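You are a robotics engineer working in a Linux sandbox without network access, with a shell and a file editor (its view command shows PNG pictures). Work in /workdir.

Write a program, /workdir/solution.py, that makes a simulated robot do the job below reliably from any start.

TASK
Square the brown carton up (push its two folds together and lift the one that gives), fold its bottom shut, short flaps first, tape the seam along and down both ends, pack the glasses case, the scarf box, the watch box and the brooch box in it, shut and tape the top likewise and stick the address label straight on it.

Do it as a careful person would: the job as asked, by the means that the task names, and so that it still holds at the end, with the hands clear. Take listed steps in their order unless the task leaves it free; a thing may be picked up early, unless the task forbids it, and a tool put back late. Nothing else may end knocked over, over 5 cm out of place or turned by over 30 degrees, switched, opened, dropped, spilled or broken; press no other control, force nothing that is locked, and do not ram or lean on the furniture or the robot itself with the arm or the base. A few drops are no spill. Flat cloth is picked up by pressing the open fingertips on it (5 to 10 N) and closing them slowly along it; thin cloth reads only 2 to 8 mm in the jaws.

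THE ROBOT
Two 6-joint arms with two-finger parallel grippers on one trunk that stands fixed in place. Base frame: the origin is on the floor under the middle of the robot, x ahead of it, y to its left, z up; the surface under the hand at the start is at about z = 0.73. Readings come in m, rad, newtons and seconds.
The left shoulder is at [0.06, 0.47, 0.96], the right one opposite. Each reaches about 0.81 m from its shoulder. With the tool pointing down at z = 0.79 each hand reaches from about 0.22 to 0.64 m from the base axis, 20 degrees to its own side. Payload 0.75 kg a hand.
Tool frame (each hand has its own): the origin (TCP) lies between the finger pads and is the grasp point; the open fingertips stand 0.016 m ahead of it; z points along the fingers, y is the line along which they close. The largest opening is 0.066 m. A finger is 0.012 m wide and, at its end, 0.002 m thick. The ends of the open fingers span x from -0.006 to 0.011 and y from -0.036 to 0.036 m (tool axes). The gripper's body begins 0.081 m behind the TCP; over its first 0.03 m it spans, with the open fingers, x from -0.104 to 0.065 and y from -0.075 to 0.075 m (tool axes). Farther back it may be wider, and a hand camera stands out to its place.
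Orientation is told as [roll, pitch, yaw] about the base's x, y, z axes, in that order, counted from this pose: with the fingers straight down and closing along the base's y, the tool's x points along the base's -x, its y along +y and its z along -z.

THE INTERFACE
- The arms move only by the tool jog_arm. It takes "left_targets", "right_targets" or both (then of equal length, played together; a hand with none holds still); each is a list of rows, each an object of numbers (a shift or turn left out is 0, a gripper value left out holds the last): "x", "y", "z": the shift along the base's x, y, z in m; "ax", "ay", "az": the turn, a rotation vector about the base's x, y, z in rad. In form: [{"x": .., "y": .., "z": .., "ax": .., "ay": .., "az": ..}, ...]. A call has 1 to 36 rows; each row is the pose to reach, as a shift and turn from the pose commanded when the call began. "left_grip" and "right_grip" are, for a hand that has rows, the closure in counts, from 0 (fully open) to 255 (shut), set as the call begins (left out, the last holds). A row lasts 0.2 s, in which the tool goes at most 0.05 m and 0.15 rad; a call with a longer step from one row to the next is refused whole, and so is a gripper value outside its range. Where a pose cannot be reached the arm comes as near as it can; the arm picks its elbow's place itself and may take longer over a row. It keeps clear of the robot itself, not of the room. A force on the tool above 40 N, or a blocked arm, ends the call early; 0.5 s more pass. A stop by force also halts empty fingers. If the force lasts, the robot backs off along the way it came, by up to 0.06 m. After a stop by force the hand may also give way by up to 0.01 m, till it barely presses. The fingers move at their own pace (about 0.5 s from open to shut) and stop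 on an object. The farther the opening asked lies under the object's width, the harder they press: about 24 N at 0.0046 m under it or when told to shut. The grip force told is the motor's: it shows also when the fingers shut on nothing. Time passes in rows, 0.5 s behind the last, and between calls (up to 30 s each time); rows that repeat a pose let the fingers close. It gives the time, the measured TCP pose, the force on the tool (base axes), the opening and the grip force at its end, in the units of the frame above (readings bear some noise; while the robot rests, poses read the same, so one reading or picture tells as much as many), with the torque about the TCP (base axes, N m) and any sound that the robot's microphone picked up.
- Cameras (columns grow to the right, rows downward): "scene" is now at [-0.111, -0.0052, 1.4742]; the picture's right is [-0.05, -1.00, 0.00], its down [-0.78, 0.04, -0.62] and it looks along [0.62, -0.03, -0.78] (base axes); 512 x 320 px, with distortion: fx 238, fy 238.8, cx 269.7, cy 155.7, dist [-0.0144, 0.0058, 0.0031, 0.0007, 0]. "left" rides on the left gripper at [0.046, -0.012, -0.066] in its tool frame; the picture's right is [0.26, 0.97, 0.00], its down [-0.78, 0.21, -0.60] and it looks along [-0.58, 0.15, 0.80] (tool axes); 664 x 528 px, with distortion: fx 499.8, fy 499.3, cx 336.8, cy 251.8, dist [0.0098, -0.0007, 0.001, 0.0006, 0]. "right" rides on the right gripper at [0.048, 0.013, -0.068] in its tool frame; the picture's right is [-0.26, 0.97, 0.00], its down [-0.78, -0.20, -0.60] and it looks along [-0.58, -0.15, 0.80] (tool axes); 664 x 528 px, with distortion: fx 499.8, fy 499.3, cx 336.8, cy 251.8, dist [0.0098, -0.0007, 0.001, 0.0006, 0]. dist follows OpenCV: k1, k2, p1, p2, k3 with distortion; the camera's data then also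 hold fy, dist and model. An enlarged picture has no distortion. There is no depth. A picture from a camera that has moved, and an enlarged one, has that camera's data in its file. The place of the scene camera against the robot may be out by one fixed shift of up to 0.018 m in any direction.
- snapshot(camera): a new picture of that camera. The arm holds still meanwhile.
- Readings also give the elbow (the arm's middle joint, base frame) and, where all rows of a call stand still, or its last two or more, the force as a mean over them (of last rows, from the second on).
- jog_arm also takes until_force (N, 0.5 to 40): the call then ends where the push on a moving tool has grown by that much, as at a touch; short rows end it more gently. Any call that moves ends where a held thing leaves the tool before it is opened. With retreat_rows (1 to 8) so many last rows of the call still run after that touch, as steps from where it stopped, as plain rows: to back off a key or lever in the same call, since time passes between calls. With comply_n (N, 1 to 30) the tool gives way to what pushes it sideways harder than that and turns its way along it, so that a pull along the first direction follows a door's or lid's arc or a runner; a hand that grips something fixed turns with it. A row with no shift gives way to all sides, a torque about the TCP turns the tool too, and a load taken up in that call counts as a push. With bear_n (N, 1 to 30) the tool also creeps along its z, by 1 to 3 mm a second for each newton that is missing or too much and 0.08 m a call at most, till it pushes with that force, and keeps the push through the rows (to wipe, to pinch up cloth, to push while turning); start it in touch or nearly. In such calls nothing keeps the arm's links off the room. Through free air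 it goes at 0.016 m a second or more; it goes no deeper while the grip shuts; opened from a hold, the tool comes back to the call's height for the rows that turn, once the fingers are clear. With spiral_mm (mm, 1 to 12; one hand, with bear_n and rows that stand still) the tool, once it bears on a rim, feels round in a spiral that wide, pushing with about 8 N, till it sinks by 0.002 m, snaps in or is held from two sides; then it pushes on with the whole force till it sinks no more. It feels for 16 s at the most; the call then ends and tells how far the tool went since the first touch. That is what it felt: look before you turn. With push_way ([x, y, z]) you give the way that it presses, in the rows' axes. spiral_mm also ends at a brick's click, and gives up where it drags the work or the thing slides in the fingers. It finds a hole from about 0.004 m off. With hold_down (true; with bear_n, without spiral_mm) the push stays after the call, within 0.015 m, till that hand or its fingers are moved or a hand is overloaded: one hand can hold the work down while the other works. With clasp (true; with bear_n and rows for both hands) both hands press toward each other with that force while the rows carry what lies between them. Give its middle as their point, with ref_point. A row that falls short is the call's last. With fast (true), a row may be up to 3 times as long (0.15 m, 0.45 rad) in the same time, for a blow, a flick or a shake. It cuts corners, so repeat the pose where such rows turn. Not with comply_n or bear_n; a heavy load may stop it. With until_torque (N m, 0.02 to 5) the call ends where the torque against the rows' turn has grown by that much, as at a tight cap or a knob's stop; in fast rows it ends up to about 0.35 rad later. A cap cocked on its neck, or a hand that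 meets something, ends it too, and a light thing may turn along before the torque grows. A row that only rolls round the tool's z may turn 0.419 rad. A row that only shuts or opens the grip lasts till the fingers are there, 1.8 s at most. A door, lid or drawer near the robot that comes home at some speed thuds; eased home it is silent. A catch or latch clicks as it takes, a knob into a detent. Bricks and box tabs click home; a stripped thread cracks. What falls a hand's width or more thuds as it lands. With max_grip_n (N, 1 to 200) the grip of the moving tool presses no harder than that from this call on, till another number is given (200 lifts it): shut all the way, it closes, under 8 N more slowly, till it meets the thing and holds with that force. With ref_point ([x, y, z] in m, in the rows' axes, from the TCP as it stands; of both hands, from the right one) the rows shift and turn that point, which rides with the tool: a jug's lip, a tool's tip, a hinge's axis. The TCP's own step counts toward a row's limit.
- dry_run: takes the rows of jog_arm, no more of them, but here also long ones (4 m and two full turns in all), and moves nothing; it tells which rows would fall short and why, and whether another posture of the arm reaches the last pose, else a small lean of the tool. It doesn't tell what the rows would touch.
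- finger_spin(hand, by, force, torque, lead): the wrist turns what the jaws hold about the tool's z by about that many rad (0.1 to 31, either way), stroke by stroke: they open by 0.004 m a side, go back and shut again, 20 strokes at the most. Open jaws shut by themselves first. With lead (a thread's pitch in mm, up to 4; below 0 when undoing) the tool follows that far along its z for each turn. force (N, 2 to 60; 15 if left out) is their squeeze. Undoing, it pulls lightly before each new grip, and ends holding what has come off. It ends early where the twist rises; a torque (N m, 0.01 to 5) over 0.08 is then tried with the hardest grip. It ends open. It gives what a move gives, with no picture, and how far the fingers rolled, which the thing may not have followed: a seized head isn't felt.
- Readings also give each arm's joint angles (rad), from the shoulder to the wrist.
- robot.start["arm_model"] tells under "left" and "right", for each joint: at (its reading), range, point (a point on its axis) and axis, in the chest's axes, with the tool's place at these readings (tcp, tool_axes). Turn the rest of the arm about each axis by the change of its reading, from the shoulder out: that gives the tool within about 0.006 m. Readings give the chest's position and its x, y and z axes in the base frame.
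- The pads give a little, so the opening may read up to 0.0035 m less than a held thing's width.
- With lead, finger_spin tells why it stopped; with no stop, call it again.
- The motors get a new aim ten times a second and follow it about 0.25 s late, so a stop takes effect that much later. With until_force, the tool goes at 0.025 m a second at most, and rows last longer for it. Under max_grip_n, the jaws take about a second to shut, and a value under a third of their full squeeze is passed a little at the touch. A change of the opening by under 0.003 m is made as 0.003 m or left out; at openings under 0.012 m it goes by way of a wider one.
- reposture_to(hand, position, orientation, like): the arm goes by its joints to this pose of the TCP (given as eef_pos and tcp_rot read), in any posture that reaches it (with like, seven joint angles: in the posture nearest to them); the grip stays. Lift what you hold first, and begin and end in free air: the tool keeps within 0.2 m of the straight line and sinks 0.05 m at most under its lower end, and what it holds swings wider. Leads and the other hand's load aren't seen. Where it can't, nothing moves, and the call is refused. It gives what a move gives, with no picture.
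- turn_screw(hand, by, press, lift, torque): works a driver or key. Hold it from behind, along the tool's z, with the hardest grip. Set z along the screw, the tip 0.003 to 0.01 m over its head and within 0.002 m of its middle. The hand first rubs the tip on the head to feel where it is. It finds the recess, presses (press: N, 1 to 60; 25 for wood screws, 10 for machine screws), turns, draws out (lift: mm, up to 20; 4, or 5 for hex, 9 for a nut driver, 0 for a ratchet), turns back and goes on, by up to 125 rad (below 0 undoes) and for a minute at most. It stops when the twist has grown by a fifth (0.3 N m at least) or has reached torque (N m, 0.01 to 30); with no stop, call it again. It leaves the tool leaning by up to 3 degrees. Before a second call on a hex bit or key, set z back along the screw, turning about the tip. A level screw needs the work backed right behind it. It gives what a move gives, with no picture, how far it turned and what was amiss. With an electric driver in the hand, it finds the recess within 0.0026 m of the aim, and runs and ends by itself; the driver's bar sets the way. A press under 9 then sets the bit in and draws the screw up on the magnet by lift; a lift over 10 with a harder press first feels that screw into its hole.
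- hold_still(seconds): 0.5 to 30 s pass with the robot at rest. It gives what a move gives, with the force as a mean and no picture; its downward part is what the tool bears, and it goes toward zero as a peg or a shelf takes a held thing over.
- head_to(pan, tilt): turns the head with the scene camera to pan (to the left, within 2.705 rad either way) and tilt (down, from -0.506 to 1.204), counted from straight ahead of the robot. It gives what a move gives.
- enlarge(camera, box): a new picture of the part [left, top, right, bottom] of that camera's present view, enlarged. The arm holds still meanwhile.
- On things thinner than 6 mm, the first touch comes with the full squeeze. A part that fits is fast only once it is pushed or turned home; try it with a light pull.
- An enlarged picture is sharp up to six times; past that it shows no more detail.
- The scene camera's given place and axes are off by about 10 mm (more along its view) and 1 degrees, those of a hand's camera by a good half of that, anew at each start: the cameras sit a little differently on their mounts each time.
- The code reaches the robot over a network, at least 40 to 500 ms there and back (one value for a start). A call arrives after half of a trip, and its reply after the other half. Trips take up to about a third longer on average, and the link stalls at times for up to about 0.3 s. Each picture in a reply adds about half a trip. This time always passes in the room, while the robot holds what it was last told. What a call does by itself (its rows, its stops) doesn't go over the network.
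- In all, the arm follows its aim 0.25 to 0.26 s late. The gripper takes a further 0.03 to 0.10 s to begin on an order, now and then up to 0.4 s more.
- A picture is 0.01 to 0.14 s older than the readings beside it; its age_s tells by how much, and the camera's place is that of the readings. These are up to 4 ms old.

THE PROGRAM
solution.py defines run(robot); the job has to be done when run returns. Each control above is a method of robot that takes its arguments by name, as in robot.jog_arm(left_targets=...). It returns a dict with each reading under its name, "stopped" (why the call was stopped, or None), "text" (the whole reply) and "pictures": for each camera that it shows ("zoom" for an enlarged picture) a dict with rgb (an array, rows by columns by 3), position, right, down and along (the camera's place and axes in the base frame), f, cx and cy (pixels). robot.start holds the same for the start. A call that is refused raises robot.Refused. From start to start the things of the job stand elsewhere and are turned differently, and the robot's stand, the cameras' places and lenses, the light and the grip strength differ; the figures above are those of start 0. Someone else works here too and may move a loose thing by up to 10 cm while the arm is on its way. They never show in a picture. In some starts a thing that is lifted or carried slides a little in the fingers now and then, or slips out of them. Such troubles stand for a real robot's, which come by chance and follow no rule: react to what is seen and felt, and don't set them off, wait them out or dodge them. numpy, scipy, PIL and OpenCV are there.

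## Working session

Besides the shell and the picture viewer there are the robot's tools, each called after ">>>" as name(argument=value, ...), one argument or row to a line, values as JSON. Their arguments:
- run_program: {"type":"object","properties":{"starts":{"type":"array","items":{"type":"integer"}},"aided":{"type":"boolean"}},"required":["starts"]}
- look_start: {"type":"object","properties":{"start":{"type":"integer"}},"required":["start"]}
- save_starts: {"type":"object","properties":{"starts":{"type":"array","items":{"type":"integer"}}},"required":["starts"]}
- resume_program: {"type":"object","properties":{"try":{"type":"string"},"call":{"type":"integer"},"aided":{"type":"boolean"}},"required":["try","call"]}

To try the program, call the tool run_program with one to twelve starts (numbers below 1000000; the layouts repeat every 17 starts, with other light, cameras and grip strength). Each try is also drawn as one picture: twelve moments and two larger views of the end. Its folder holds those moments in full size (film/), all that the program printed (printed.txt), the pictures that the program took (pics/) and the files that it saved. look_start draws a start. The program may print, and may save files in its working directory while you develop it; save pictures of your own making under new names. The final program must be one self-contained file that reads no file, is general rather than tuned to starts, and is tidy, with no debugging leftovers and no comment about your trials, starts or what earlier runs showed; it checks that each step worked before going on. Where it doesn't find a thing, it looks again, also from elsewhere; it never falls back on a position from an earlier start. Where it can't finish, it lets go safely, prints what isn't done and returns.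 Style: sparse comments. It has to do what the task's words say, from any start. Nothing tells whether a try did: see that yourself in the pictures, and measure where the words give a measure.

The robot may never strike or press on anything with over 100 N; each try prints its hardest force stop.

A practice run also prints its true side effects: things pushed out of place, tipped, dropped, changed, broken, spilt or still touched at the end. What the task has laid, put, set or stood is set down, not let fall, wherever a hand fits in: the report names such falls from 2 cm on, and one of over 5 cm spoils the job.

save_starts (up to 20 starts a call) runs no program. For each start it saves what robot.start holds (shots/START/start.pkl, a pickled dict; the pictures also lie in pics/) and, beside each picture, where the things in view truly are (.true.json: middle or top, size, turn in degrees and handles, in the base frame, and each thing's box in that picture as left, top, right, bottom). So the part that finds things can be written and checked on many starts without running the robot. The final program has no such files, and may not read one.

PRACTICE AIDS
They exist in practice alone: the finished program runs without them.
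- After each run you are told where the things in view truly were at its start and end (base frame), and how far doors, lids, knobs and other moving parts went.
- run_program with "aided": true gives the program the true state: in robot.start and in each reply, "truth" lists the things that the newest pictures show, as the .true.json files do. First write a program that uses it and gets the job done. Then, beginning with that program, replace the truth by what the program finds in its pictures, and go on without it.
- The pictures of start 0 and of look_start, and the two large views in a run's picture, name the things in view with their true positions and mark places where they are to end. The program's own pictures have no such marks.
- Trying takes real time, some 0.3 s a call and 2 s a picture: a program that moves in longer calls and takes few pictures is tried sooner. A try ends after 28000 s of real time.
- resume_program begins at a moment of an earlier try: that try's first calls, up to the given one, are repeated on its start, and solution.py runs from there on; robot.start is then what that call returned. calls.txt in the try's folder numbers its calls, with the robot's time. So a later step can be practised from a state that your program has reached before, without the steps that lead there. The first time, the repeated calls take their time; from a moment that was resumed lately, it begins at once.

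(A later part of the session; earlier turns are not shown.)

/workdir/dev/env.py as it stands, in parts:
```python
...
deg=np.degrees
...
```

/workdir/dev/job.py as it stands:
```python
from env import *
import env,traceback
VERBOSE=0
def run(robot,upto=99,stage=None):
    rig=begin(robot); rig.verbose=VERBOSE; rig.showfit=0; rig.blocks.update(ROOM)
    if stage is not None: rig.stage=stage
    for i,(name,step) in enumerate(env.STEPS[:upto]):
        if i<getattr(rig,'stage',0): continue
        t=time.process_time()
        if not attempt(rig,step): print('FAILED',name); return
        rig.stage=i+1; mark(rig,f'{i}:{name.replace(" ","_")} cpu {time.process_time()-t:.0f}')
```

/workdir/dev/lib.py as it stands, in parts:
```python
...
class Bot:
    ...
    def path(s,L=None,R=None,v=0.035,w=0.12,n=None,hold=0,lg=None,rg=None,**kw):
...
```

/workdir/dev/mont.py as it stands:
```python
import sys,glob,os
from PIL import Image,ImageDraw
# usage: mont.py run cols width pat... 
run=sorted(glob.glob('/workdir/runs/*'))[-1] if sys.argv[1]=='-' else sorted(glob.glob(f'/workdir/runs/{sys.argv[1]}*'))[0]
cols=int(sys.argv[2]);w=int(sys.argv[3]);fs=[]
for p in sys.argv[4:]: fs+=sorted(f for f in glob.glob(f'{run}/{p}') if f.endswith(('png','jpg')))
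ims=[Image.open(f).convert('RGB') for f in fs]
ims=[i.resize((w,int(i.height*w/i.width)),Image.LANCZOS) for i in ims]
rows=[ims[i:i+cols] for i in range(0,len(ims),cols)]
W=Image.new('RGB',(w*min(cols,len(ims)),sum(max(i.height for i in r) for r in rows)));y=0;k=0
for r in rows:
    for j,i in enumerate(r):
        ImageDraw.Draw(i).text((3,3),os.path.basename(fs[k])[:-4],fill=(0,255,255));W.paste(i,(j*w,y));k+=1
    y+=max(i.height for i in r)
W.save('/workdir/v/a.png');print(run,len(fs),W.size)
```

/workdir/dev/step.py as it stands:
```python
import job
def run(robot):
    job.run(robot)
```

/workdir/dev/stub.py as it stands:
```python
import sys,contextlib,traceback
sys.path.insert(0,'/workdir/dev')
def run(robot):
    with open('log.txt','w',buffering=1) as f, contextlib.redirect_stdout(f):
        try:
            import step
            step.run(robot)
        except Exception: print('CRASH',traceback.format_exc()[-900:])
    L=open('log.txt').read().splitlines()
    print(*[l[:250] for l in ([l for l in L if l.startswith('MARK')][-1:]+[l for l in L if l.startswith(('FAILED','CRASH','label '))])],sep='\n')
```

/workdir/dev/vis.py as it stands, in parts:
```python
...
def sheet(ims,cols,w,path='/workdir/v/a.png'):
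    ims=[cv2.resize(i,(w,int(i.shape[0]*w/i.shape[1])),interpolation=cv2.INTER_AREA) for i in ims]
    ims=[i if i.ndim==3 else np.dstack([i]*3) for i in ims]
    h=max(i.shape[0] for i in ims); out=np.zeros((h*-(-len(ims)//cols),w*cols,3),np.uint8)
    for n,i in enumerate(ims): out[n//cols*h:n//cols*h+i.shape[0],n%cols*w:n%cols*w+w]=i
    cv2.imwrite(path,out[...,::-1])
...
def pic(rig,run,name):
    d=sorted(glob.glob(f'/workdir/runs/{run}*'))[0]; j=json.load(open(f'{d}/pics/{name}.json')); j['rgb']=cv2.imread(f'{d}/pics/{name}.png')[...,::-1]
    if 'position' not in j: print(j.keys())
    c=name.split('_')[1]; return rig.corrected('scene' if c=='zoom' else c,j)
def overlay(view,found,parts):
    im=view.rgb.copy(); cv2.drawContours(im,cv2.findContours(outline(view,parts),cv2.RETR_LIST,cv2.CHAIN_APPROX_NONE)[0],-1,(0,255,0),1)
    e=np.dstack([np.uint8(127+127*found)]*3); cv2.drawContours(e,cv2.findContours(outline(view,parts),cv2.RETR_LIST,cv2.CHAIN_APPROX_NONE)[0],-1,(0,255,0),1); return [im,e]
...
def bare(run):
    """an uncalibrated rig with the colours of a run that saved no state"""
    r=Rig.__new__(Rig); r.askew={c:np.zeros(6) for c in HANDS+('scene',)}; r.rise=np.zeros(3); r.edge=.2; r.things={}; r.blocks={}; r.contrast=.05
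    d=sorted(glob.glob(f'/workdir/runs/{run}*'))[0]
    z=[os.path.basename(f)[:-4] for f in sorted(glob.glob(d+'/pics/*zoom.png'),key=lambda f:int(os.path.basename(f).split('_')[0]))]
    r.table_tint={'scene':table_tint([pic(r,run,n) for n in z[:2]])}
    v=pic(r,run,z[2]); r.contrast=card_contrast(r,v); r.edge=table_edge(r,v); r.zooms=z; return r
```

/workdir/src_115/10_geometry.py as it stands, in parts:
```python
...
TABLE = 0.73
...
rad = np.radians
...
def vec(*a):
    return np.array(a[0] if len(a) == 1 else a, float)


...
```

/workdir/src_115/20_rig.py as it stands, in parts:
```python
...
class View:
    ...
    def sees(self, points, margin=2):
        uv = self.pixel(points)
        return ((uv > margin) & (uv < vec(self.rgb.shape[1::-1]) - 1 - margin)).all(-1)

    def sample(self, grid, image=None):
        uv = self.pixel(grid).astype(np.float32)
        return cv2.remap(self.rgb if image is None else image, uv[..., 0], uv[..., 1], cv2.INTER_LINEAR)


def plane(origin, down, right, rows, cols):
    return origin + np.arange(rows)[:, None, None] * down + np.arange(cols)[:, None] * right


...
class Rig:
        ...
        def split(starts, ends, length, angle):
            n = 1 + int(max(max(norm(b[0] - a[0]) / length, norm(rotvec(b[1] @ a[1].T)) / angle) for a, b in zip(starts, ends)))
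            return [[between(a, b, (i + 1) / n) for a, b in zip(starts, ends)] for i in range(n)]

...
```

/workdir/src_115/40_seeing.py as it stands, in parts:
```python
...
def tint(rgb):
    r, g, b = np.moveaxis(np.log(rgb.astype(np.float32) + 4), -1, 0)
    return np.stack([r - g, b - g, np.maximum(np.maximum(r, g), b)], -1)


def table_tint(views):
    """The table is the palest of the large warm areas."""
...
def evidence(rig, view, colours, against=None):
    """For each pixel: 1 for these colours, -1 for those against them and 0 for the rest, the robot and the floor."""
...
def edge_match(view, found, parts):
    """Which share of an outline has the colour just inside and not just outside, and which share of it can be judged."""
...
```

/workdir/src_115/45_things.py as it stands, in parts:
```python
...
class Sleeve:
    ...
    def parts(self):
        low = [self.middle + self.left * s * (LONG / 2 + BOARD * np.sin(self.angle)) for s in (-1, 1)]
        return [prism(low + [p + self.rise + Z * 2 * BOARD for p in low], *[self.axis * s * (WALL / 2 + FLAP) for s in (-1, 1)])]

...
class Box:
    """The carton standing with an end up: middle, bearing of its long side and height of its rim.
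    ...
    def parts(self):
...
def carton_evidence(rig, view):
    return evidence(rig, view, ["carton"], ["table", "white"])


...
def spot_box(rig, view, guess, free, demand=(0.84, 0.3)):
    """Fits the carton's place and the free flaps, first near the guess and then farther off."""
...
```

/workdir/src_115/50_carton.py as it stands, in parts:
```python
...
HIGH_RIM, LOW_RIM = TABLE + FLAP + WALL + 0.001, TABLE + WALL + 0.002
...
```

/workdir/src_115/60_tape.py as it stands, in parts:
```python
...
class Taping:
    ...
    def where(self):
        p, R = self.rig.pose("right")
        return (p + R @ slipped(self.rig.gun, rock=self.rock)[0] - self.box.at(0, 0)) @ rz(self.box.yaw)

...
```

View /workdir/v/a.png

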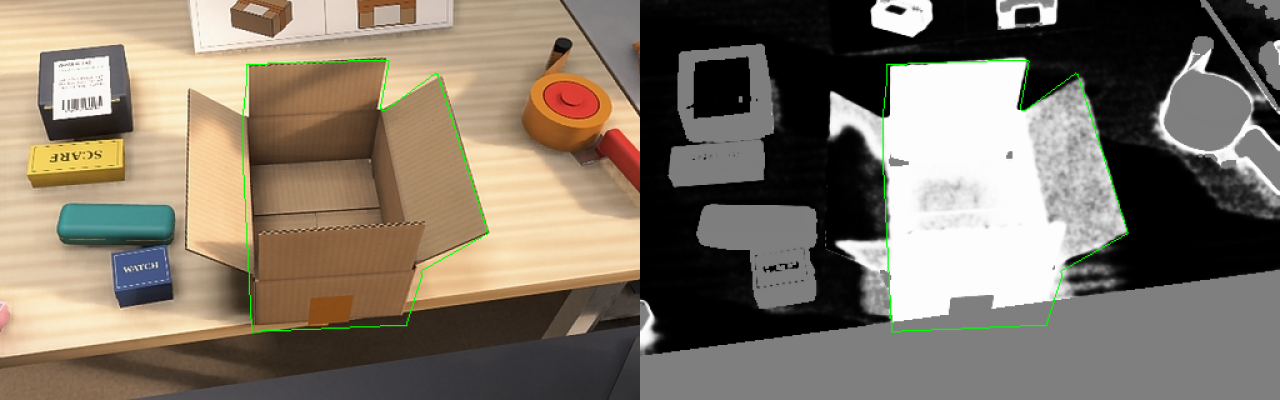

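```bash
cd /workdir && cat > /tmp/a.py <<'E'
import sys; sys.path.insert(0,'/workdir/dev')
from vis import *
for d in sorted(glob.glob('/workdir/runs/11[36]_*')):
    run=os.path.basename(d); r=bare(run)
    v=pic(r,run,r.zooms[2]); a=v.rgb.reshape(-1,3); b=cv2.GaussianBlur(v.rgb,(0,0),2).reshape(-1,3)
    print(run,r.table_tint['scene'],round(r.contrast,3),np.percentile(b,99.9,axis=0),np.percentile(b,95,axis=0),(b[:,0]>240).mean().round(2))
E
python /tmp/a.py
```

```text
113_start36 [ 0.123 -0.226  5.366] 0.045 [234. 231. 226.] [219. 197. 168.] 0.0
113_start37 [ 0.133 -0.253  5.22 ] 0.045 [240.    234.161 222.   ] [216. 199. 181.] 0.0
113_start38 [ 0.108 -0.193  5.366] 0.05 [249. 246. 244.] [220. 205. 195.] 0.01
113_start39 [ 0.087 -0.244  5.298] 0.045 [251. 252. 247.] [221. 206. 179.] 0.01
113_start40 [ 0.124 -0.231  5.342] 0.042 [247. 242. 236.] [220. 199. 182.] 0.0
113_start41 [ 0.085 -0.209  5.366] 0.04 [246. 248. 247.] [227. 216. 201.] 0.01
113_start42 [ 0.132 -0.228  5.38 ] 0.063 [255. 242. 236.] [250. 224. 184.] 0.08
113_start43 [ 0.119 -0.236  5.124] 0.05 [215. 212. 203.] [186. 169. 154.] 0.0
113_start44 [ 0.08  -0.17   5.328] 0.049 [246. 247. 246.] [226. 222. 222.] 0.01
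113_start45 [ 0.133 -0.183  5.257] 0.054 [230.161 224.    222.   ] [200. 183. 179.] 0.0
113_start46 [ 0.171 -0.267  5.187] 0.057 [255. 255. 232.] [253. 219. 165.] 0.1
113_start47 [ 0.139 -0.233  5.416] 0.04 [252. 245. 239.] [234. 214. 196.] 0.03
116_start48 [ 0.082 -0.178  5.394] 0.046 [241. 241. 241.] [227. 217. 209.] 0.0
116_start49 [ 0.157 -0.2    5.361] 0.041 [251. 245. 240.] [231. 202. 189.] 0.01
116_start50 [ 0.112 -0.152  5.176] 0.069 [248.161 235.    219.   ] [218. 189. 172.] 0.01
116_start51 [ 0.064 -0.169  5.338] 0.04 [237. 251. 253.] [219. 215. 207.] 0.0
116_start52 [ 0.131 -0.21   5.136] 0.049 [251. 242. 237.] [239. 211. 178.] 0.04
116_start53 [ 0.148 -0.222  5.361] 0.04 [250. 239. 231.] [229. 202. 170.] 0.01
116_start54 [ 0.122 -0.25   5.389] 0.04 [251.    248.161 243.   ] [228. 205. 178.] 0.01
116_start55 [ 0.18  -0.222  5.451] 0.043 [252. 241. 239.] [245. 212. 192.] 0.11
116_start56 [ 0.148 -0.214  5.366] 0.04 [244. 239. 233.] [224. 199. 180.] 0.0
116_start57 [ 0.151 -0.217  5.1  ] 0.06 [201.    193.    188.161] [173. 153. 142.] 0.0
116_start58 [ 0.085 -0.17   5.338] 0.04 [244. 246. 245.] [224. 218. 214.] 0.0
116_start59 [ 0.124 -0.195  5.472] 0.066 [251. 246. 243.] [249. 232. 200.] 0.14
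```

```bash
cd /workdir && cat > /tmp/a.py <<'E'
import sys; sys.path.insert(0,'/workdir/dev')
from vis import *
for run in ('116_start59','113_start42','113_start46','116_start55','116_start52'):
    r=bare(run); v=pic(r,run,r.zooms[2]); g=plane(vec(0.34,0.25,TABLE),X*.002,Y*.002,190,100)
    g2=plane(vec(0.34,-0.6,TABLE),X*.002,Y*.002,190,500)
    b=v.sample(g2,cv2.GaussianBlur(v.rgb,(0,0),1))[v.sees(g2)].astype(float); t=tint(b)-r.table_tint['scene']
    b=b[(t[:,1]>-0.05)&(t[:,1]<0.09)&(t[:,0]<0.05)&(t[:,0]>-.12)]
    print(run)
    for lo in range(110,220,10):
        s=b[(b[:,2]>=lo)&(b[:,2]<lo+10)]
        if len(s)>100: m=np.median(s,0); print('  ',m,(m[0]/m[2]).round(3),(m[1]/m[2]).round(3),len(s))
E
python /tmp/a.py
```

```text
116_start59
   [162. 141. 115.] 1.409 1.226 1404
   [174. 152. 125.] 1.392 1.216 1932
   [184. 162. 134.] 1.373 1.209 3135
   [203. 176. 145.] 1.4 1.214 2538
   [218. 190. 155.] 1.406 1.226 4273
   [230. 202. 165.] 1.394 1.224 8006
   [241. 214. 174.] 1.385 1.23 7210
   [247. 224. 185.] 1.335 1.211 5456
   [249. 232. 194.] 1.284 1.196 6306
   [251. 238. 203.] 1.236 1.172 3654
   [251. 242. 212.] 1.184 1.142 926
113_start42
   [169. 147. 115.] 1.47 1.278 2255
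   [181. 158. 125.] 1.448 1.264 3991
   [192. 169. 135.] 1.422 1.252 6083
   [204. 180. 145.] 1.407 1.241 9139
   [217. 191. 154.] 1.409 1.24 8428
   [243. 210. 164.] 1.482 1.28 3818
   [253. 223. 174.] 1.454 1.282 4486
   [255. 231. 183.] 1.393 1.262 2554
   [255. 238. 192.] 1.328 1.24 259
113_start46
   [175. 149. 114.] 1.535 1.307 9012
   [184. 159. 123.] 1.496 1.293 3887
   [221. 181. 134.] 1.649 1.351 1485
   [242. 198. 145.] 1.669 1.366 2288
   [252. 211. 155.] 1.626 1.361 2694
   [254. 222. 164.] 1.549 1.354 2289
   [255. 225. 171.] 1.491 1.316 220
116_start55
   [181. 148. 116.] 1.56 1.276 1293
   [192. 158. 125.] 1.536 1.264 3006
   [206. 170. 135.] 1.526 1.259 4103
   [223. 184. 146.] 1.527 1.26 8425
   [232. 194. 155.] 1.497 1.252 15320
   [243. 206. 164.] 1.482 1.256 14022
   [249. 213. 173.] 1.439 1.231 5727
116_start52
   [157. 140. 114.] 1.377 1.228 8644
   [169. 152. 125.] 1.352 1.216 8506
   [185. 164. 134.] 1.381 1.224 6604
   [206. 179. 144.] 1.431 1.243 4891
   [223. 193. 154.] 1.448 1.253 3078
   [235. 206. 165.] 1.424 1.248 2593
   [242. 215. 173.] 1.399 1.243 1883
   [248. 223. 181.] 1.37 1.232 295
```

```bash
cd /workdir && python - <<'E'
p='src/45_things.py'; s=open(p).read()
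s=s.replace('''    return evidence(rig, view, ["carton"], ["table", "white"])
''','''    """Card in full sun is too bright for the camera's red, and is then no sign of the table."""
    found, rgb = evidence(rig, view, ["carton"], ["table", "white"]), cv2.GaussianBlur(view.rgb, (0, 0), 1.5)
    glare = (rgb[..., 0] > 234) & (tint(rgb)[..., 1] < rig.table_tint[view.name][1] - 0.06)
    return np.where(glare, found.clip(0.2), found)
''')
open(p,'w').write(s)
E
cat > /tmp/a.py <<'E'
import sys; sys.path.insert(0,'/workdir/dev')
from vis import *
run='116_start59'; r=bare(run); ims=[]
v=pic(r,run,'391_zoom'); f=carton_evidence(r,v)
b=spot_box(r,v,Box((0.42,-0.19),rad(-5),LOW_RIM,(0,-35,0,-35)),[1,3],(0.5,0.2)); print(b.middle,deg(b.yaw),b.flaps,edge_match(v,f,b.parts()))
ims+=overlay(v,f,b.parts())
for run in ('113_start46','113_start42','116_start55'):
    r=bare(run); v=pic(r,run,r.zooms[3]); ims+=[v.rgb,np.uint8(127+127*carton_evidence(r,v))]
sheet(ims,4,400)
E
python /tmp/a.py
```

```text
[ 0.415 -0.178  0.   ] -5.007725570058793 [  0.    -45.297   0.    -40.194] (np.float64(0.9398749771751158), np.float64(0.6448963564661117))
```

View /workdir/v/a.png

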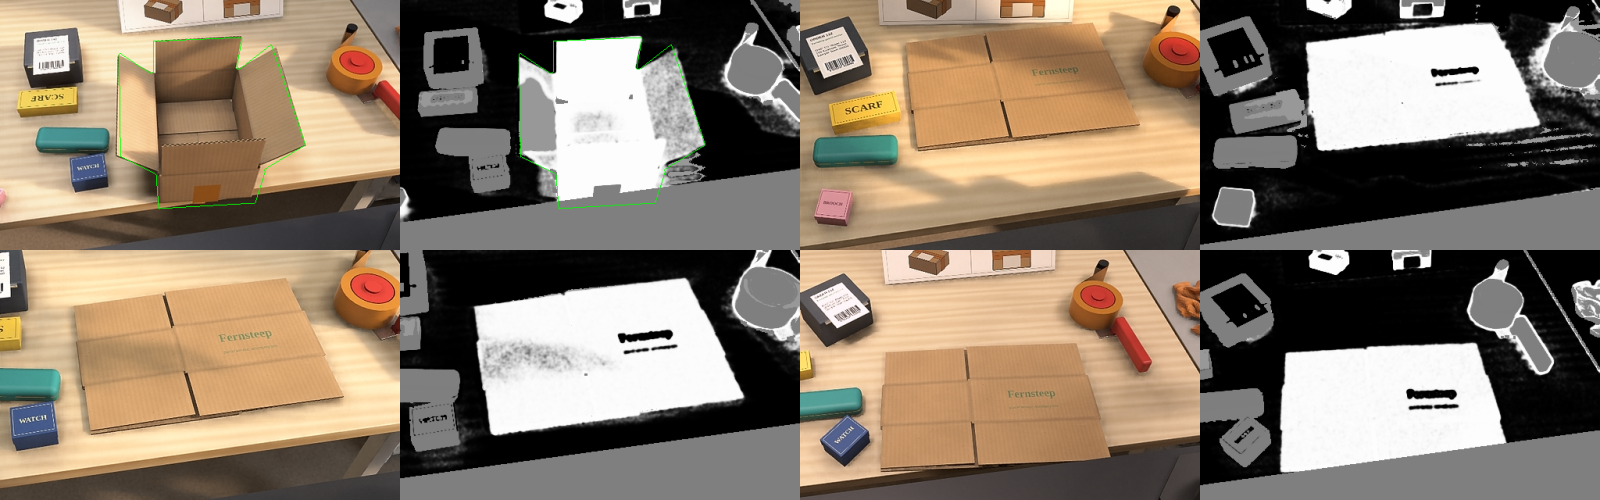

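```bash
cd /workdir && python - <<'E'
p='src/45_things.py'; s=open(p).read()
s=s.replace('''    return np.where(glare, found.clip(0.2), found)
''','''    found[glare & (found < -0.2)] = 0.2
    return found
''')
open(p,'w').write(s)
E
cat > dev/seq.py <<'E'
import sys,glob,os
d=sorted(glob.glob(f'/workdir/runs/{sys.argv[1]}*'))[0]
P=sorted((os.path.basename(f)[:-4] for f in glob.glob(d+'/pics/*.png')),key=lambda n:int(n.split('_')[0]))
Z=[p for p in P if 'zoom' in p]; k=0; o=[]
for l in open(d+'/calls.txt'):
    w=l.split()
    if not w[0].isdigit(): continue
    if w[3]=='enlarge': o.append(f'[{w[0]}:{Z[k][:-5] if k<len(Z) else "?"}]') if int(sys.argv[2])<=int(w[0])<=int(sys.argv[3]) else 0; k+=1
    elif int(sys.argv[2])<=int(w[0])<=int(sys.argv[3]): o.append({'jog_arm':'.','snapshot':'s','hold_still':'H','reposture_to':'R'}.get(w[3],w[3]))
print(''.join(o))
E
head -3 runs/116_start50/calls.txt; python dev/seq.py 116_start50 100 760; ls runs/116_start50/pics | wc -l
```

```text
1 1.4 s head_to
2 2.2 s reposture_to
3 3.0 s reposture_to
...[103:127]..[106:130]..........[117:143]......[124:150][125:151][126:152].[128:155].........[138:166][139:167]..s[143:172].s...s.s.s[154:183][155:184][156:185]......s.s.s.s.s...s...s.s[182:213][183:214][184:215]..s[188:219][189:220][190:221]...s..s[198:230][199:231][200:232]....s.......[213:246][214:247].s[217:250][218:251].[220:254].[222:256].......[230:264][231:265]..s[235:270].s[238:273].s[241:276]R.......R....R...[259:296][260:297][261:298].[263:300][264:301].[266:303]..........[277:315]......[284:322][285:323][286:324].[288:326].[290:329].......[298:337][299:338]..s[303:343].s..s.s.s[313:353][314:354][315:355].s...s...s.s[328:368][329:369][330:371].....s..s[340:381][341:382][342:383]..s[346:387][347:388][348:389]......s......s[363:405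][364:406][365:407]......s..s[376:418][377:419][378:420]....s..[386:429][387:430][388:431].s...s.s.s.s.sR.......R....R...[420:464][421:465].[423:467].......[431:476].....[437:482][438:483][439:484].[441:486].[443:488].......[451:496][452:497]..s[456:502].s.....s.s.s.s[471:517][472:518][473:519]......s.s.s...s...s[493:540][494:541][495:542]...s..s[503:550][504:551][505:552]....s..s[514:561][515:562][516:563].......[524:572][525:573].s[528:576][529:577].[531:579].[533:581].......[541:589][542:590]..s[546:595].s....s.s.s.s[560:609][561:610][562:611]......s.s.s.s...s....s.s[587:637][588:638][589:639].....s..s[599:649][600:650][601:651]......s..s[612:662][613:663][614:664].......[622:673][623:674].s[626:677][627:678].[629:680].[631:682]........[640:691][641:692]..s[645:696].s...s.s[654:705][655:706][656:708]...s..s[664:716][665:717][666:718]..s[670:722][671:723][672:724]....s.......[685:737][686:738][687:739][688:740].[690:742].[692:744].......[700:753][701:754]..s[705:758].s...s[712:765][713:766][714:767]..s[718:771][719:772][720:773]..s[724:777][725:778][726:779]......s.......[741:795][742:796][743:797][744:798]R....R...
568
```

```bash
cd /workdir && python dev/mont.py 116_start50 4 400 pics/167_zoom.png pics/183_zoom.png pics/213_zoom.png pics/219_zoom.png pics/230_zoom.png pics/246_zoom.png pics/24[89]_right.png pics/250_zoom.png pics/251_zoom.png pics/265_zoom.png pics/270_zoom.png pics/273_zoom.png pics/276_zoom.png pics/296_zoom.png pics/297_zoom.png pics/300_zoom.png
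```

```text
/workdir/runs/116_start50 16 (1600, 1068)
```

View /workdir/v/a.png

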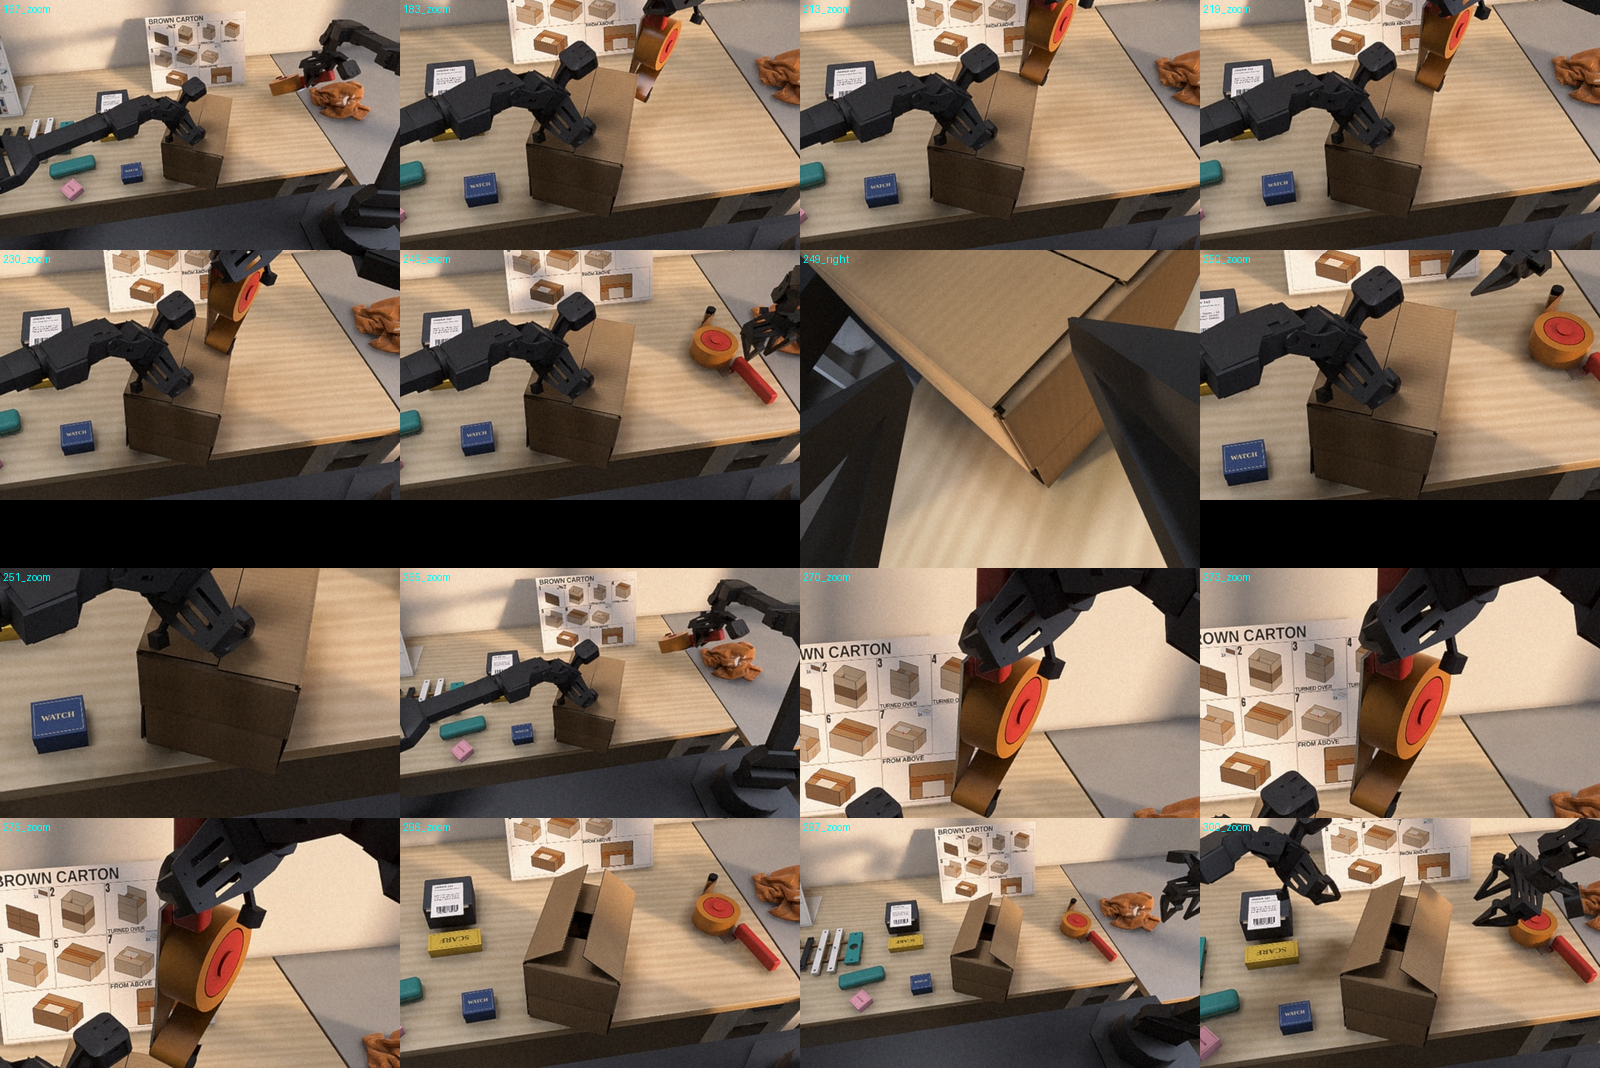

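```bash
cd /workdir && cat > /tmp/a.py <<'E'
import sys; sys.path.insert(0,'/workdir/dev')
from vis import *
run='116_start50'; r=bare(run); ims=[]; print(r.table_tint,r.contrast,r.edge)
for n,fl in (('127_zoom',(88,0,88,0)),('151_zoom',(88,90,88,90)),('246_zoom',(88,90,88,90)),('213_zoom',(88,90,88,90))):
    v=pic(r,run,n); f=carton_evidence(r,v)
    b=spot_box(r,v,Box((0.4,-0.17),rad(-22),HIGH_RIM,fl),[],(0.3,0.1)); print(n,b.middle,deg(b.yaw),vec(edge_match(v,f,b.parts())))
    ims+=overlay(v,f,b.parts())
sheet(ims,4,480)
E
python /tmp/a.py
```

```text
{'scene': array([ 0.112, -0.152,  5.176], dtype=float32)} 0.06900935 0.278
127_zoom [ 0.398 -0.152  0.   ] -20.636337007733385 [0.87  0.695]
151_zoom [ 0.399 -0.156  0.   ] -18.45833240723995 [0.808 0.429]
246_zoom [ 0.386 -0.162  0.   ] -16.791602141626694 [0.748 0.367]
213_zoom [ 0.389 -0.164  0.   ] -16.404319599428604 [0.662 0.33 ]
```

View /workdir/v/a.png

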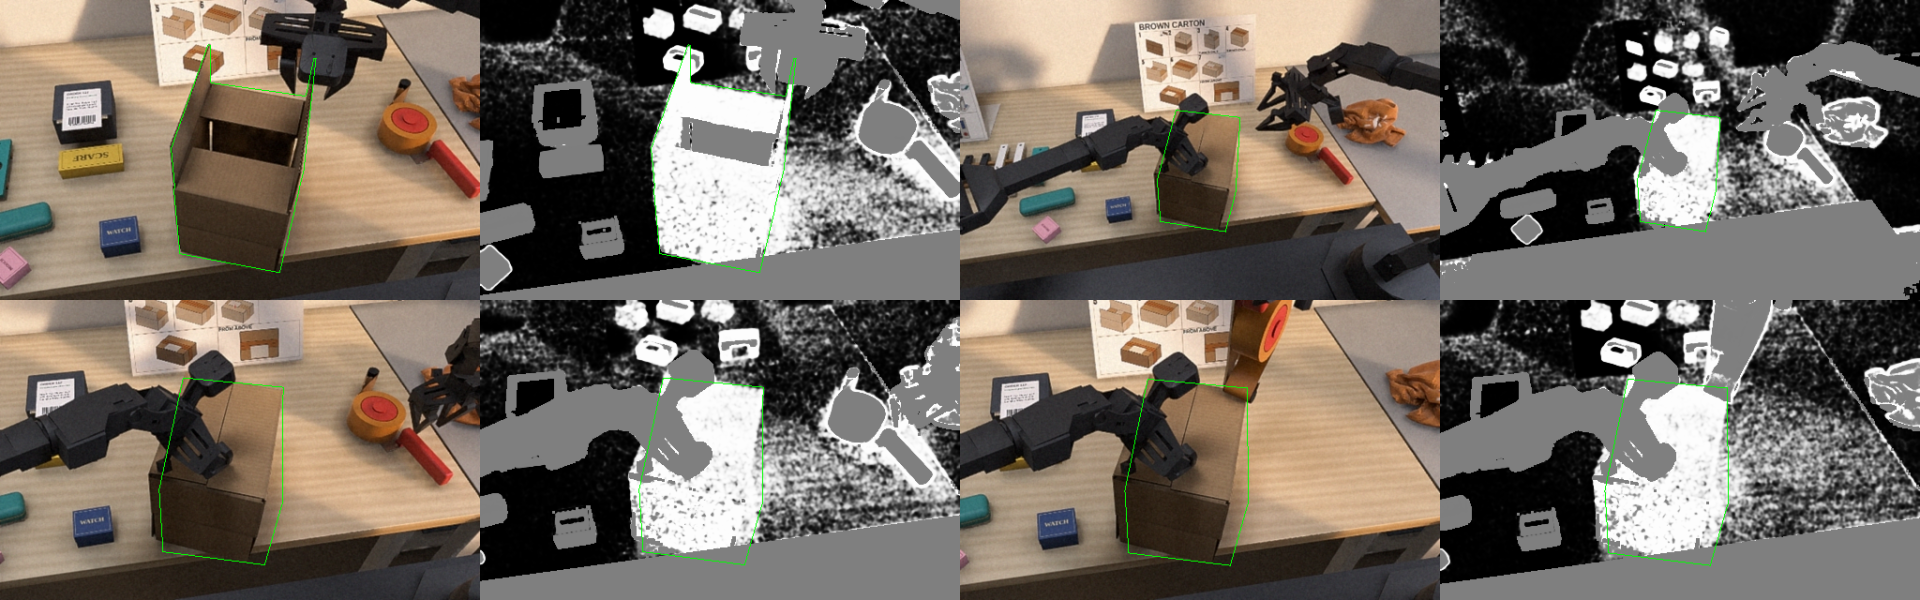

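```bash
cd /workdir && python dev/seq.py 116_start55 100 1700 | sed 's/\[\([0-9]*\):\([0-9]*\)\]/ \2 /g; s/  */ /g'; ls runs/113_start42/pics | head -8
```

```text
.. 127 ............ 142 .. 146 ........ 156 ...... 164 165 . 167 ......... 178 ..s 183 .s..s.s 191 192 ...s.s...s..s.s 209 210 ..s 215 216 ..s 220 221 ......s 230 231 ....s..s 240 241 ......s... 253 254 .s.....s..s.s.s....... 279 .s 282 283 ....... 292 . 294 ....... 303 ..s 307 .s...s.s 317 318 .....s.. 327 328 .s...s.s.s..s.s.s.s....... 357 358 359 ....... 367 . 369 .......... 381 ..s 385 .s...s.s 395 396 ...s. 402 403 .s...s..s.s.s.s.s....... 429 430 431 ....... 440 . 442 ........ 451 ..s 455 .s...s.s 465 466 ...s. 472 473 .s...s.s.s.s.s.s.s.s....... 502 503 504 R....R... 515 516 ....... 524 . 526 ....... 534 ..s 539 .s..s.s 547 548 .s...s...s.s 561 562 ..s 566 567 .....s..s.s 580 581 .....s.s..s 593 594 ..s 598 599 ...s.... 608 609 .s...s.s.s.s....... 630 .s 633 634 ....... 643 . 645 ....... 653 ..s 657 .s....s.s 667 668 .....s.. 678 679 .s...s.s.s..s.s.s.s....... 706 707 708 ....... 717 . 719 ......... 729 ..s 733 .s...s.s 742 743 ...s... 752 753 .s...s.s.s..s.s.s.s....... 780 781 782 ..... 789 . 791 ....... 799 ..s 803 .s...s.s 812 813 ......s. 822 823 .s...s.s.s..s.s.s.s....... 851 852 853 ... 857 . 859 ........... 872 . 874 ...H.. 881 882 .s............... 900 ..s........ 913 .......... 924 ...s............... 944 ..s....... 956 .......... 967 ..s.............. 985 ..s........ 998 ......... 1008 ...s........... 1024 ..s........ 1037 ....... 1045 . 1047 ........ 1056 . 1058 ......H. 1067 . 1069 ........... 1082 ......... 1092 ...... 1099 1100 . 1102 . 1104 ........ 1113 ..s 1117 .s....s.s.s 1130 1131 ....s.s.s...s...s.s 1151 1152 ..s 1156 1157 ......s..s 1168 1169 .......s 1178 1179 ...s..s 1187 1188 ...s...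 1196 1197 .s...s.s..s.s.s.s....... 1223 .s 1226 1227 ...... 1234 . 1236 ....... 1244 ..s 1248 .s...s.s 1257 1258 ...s.... 1267 1268 .s...s.s..s.s.sR.......R...R... 1301 1302 .... 1307 . 1309 ....... 1317 ..s 1321 .s.....s.s 1333 1334 ....s.s...s...s.s 1352 1353 ...s..s 1361 1362 ...s..s 1370 1371 ......s..s 1382 1383 ....s..s 1392 1393 ....s..... 1404 1405 .s...s.s.s..s.s.s.s....... 1433 .s 1436 1437 ....... 1445 . 1447 ....... 1455 ..s 1459 .s...s.s 1468 1469 ...s.... 1478 1479 .s..s.s..s.s.sR.......R...R... 1511 1512 ...... 1519 . 1521 ....... 1529 ..s 1533 .s..s.s 1541 1542 .s...s..s.s 1554 1555 ..s 1559 1560 ...s.s..s 1570 1571 ..s 1575 1576 ..s 1581 1582 .... 1587 1588 .s...s.s.s..s.s.s.s....... 1615 .s 1618 1619 ....... 1627 . 1629 ........ 1638 ..s 1642 .s...s.s 1651 1652 ....s.... 1662 1663 .s.....s.s..s.s.sR.......R...R...
000_left.json
000_left.png
000_right.json
000_right.png
000_scene.json
000_scene.png
006_scene.json
006_scene.png
```

View /workdir/runs/116_start55/film.png

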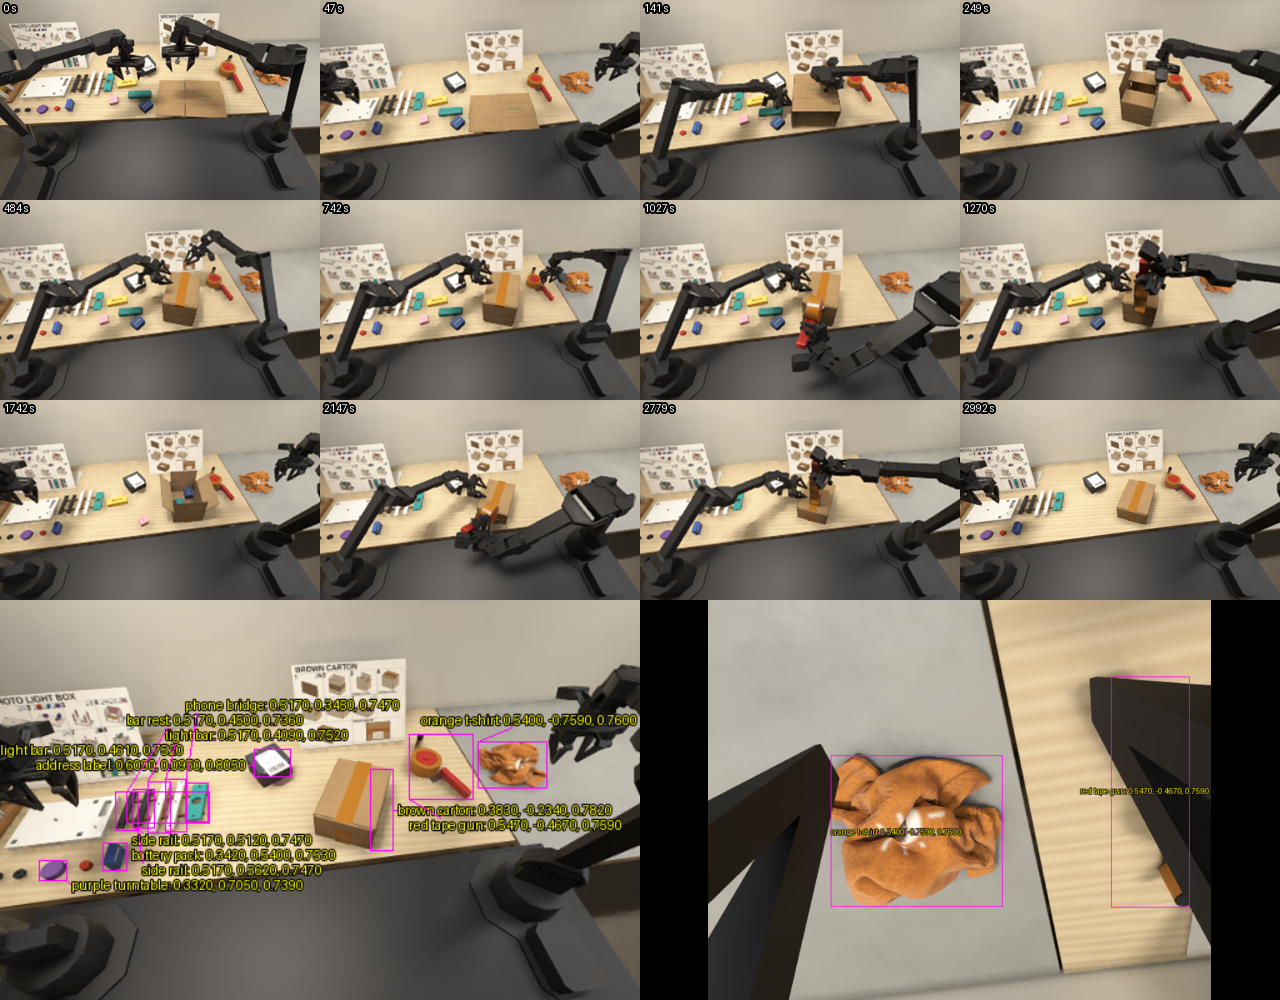

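```bash
cd /workdir && python dev/mont.py 116_start55 4 400 pics/253_zoom.png pics/283_zoom.png pics/359_zoom.png pics/431_zoom.png pics/504_zoom.png pics/634_zoom.png pics/708_zoom.png pics/782_zoom.png pics/853_zoom.png pics/1227_zoom.png pics/1437_zoom.png pics/1619_zoom.png; cp dev/stub.py solution.py; printf 'import job\ndef run(robot):\n    job.run(robot,6)\n' > dev/step.py
```

```text
/workdir/runs/116_start55 12 (1600, 750)
```

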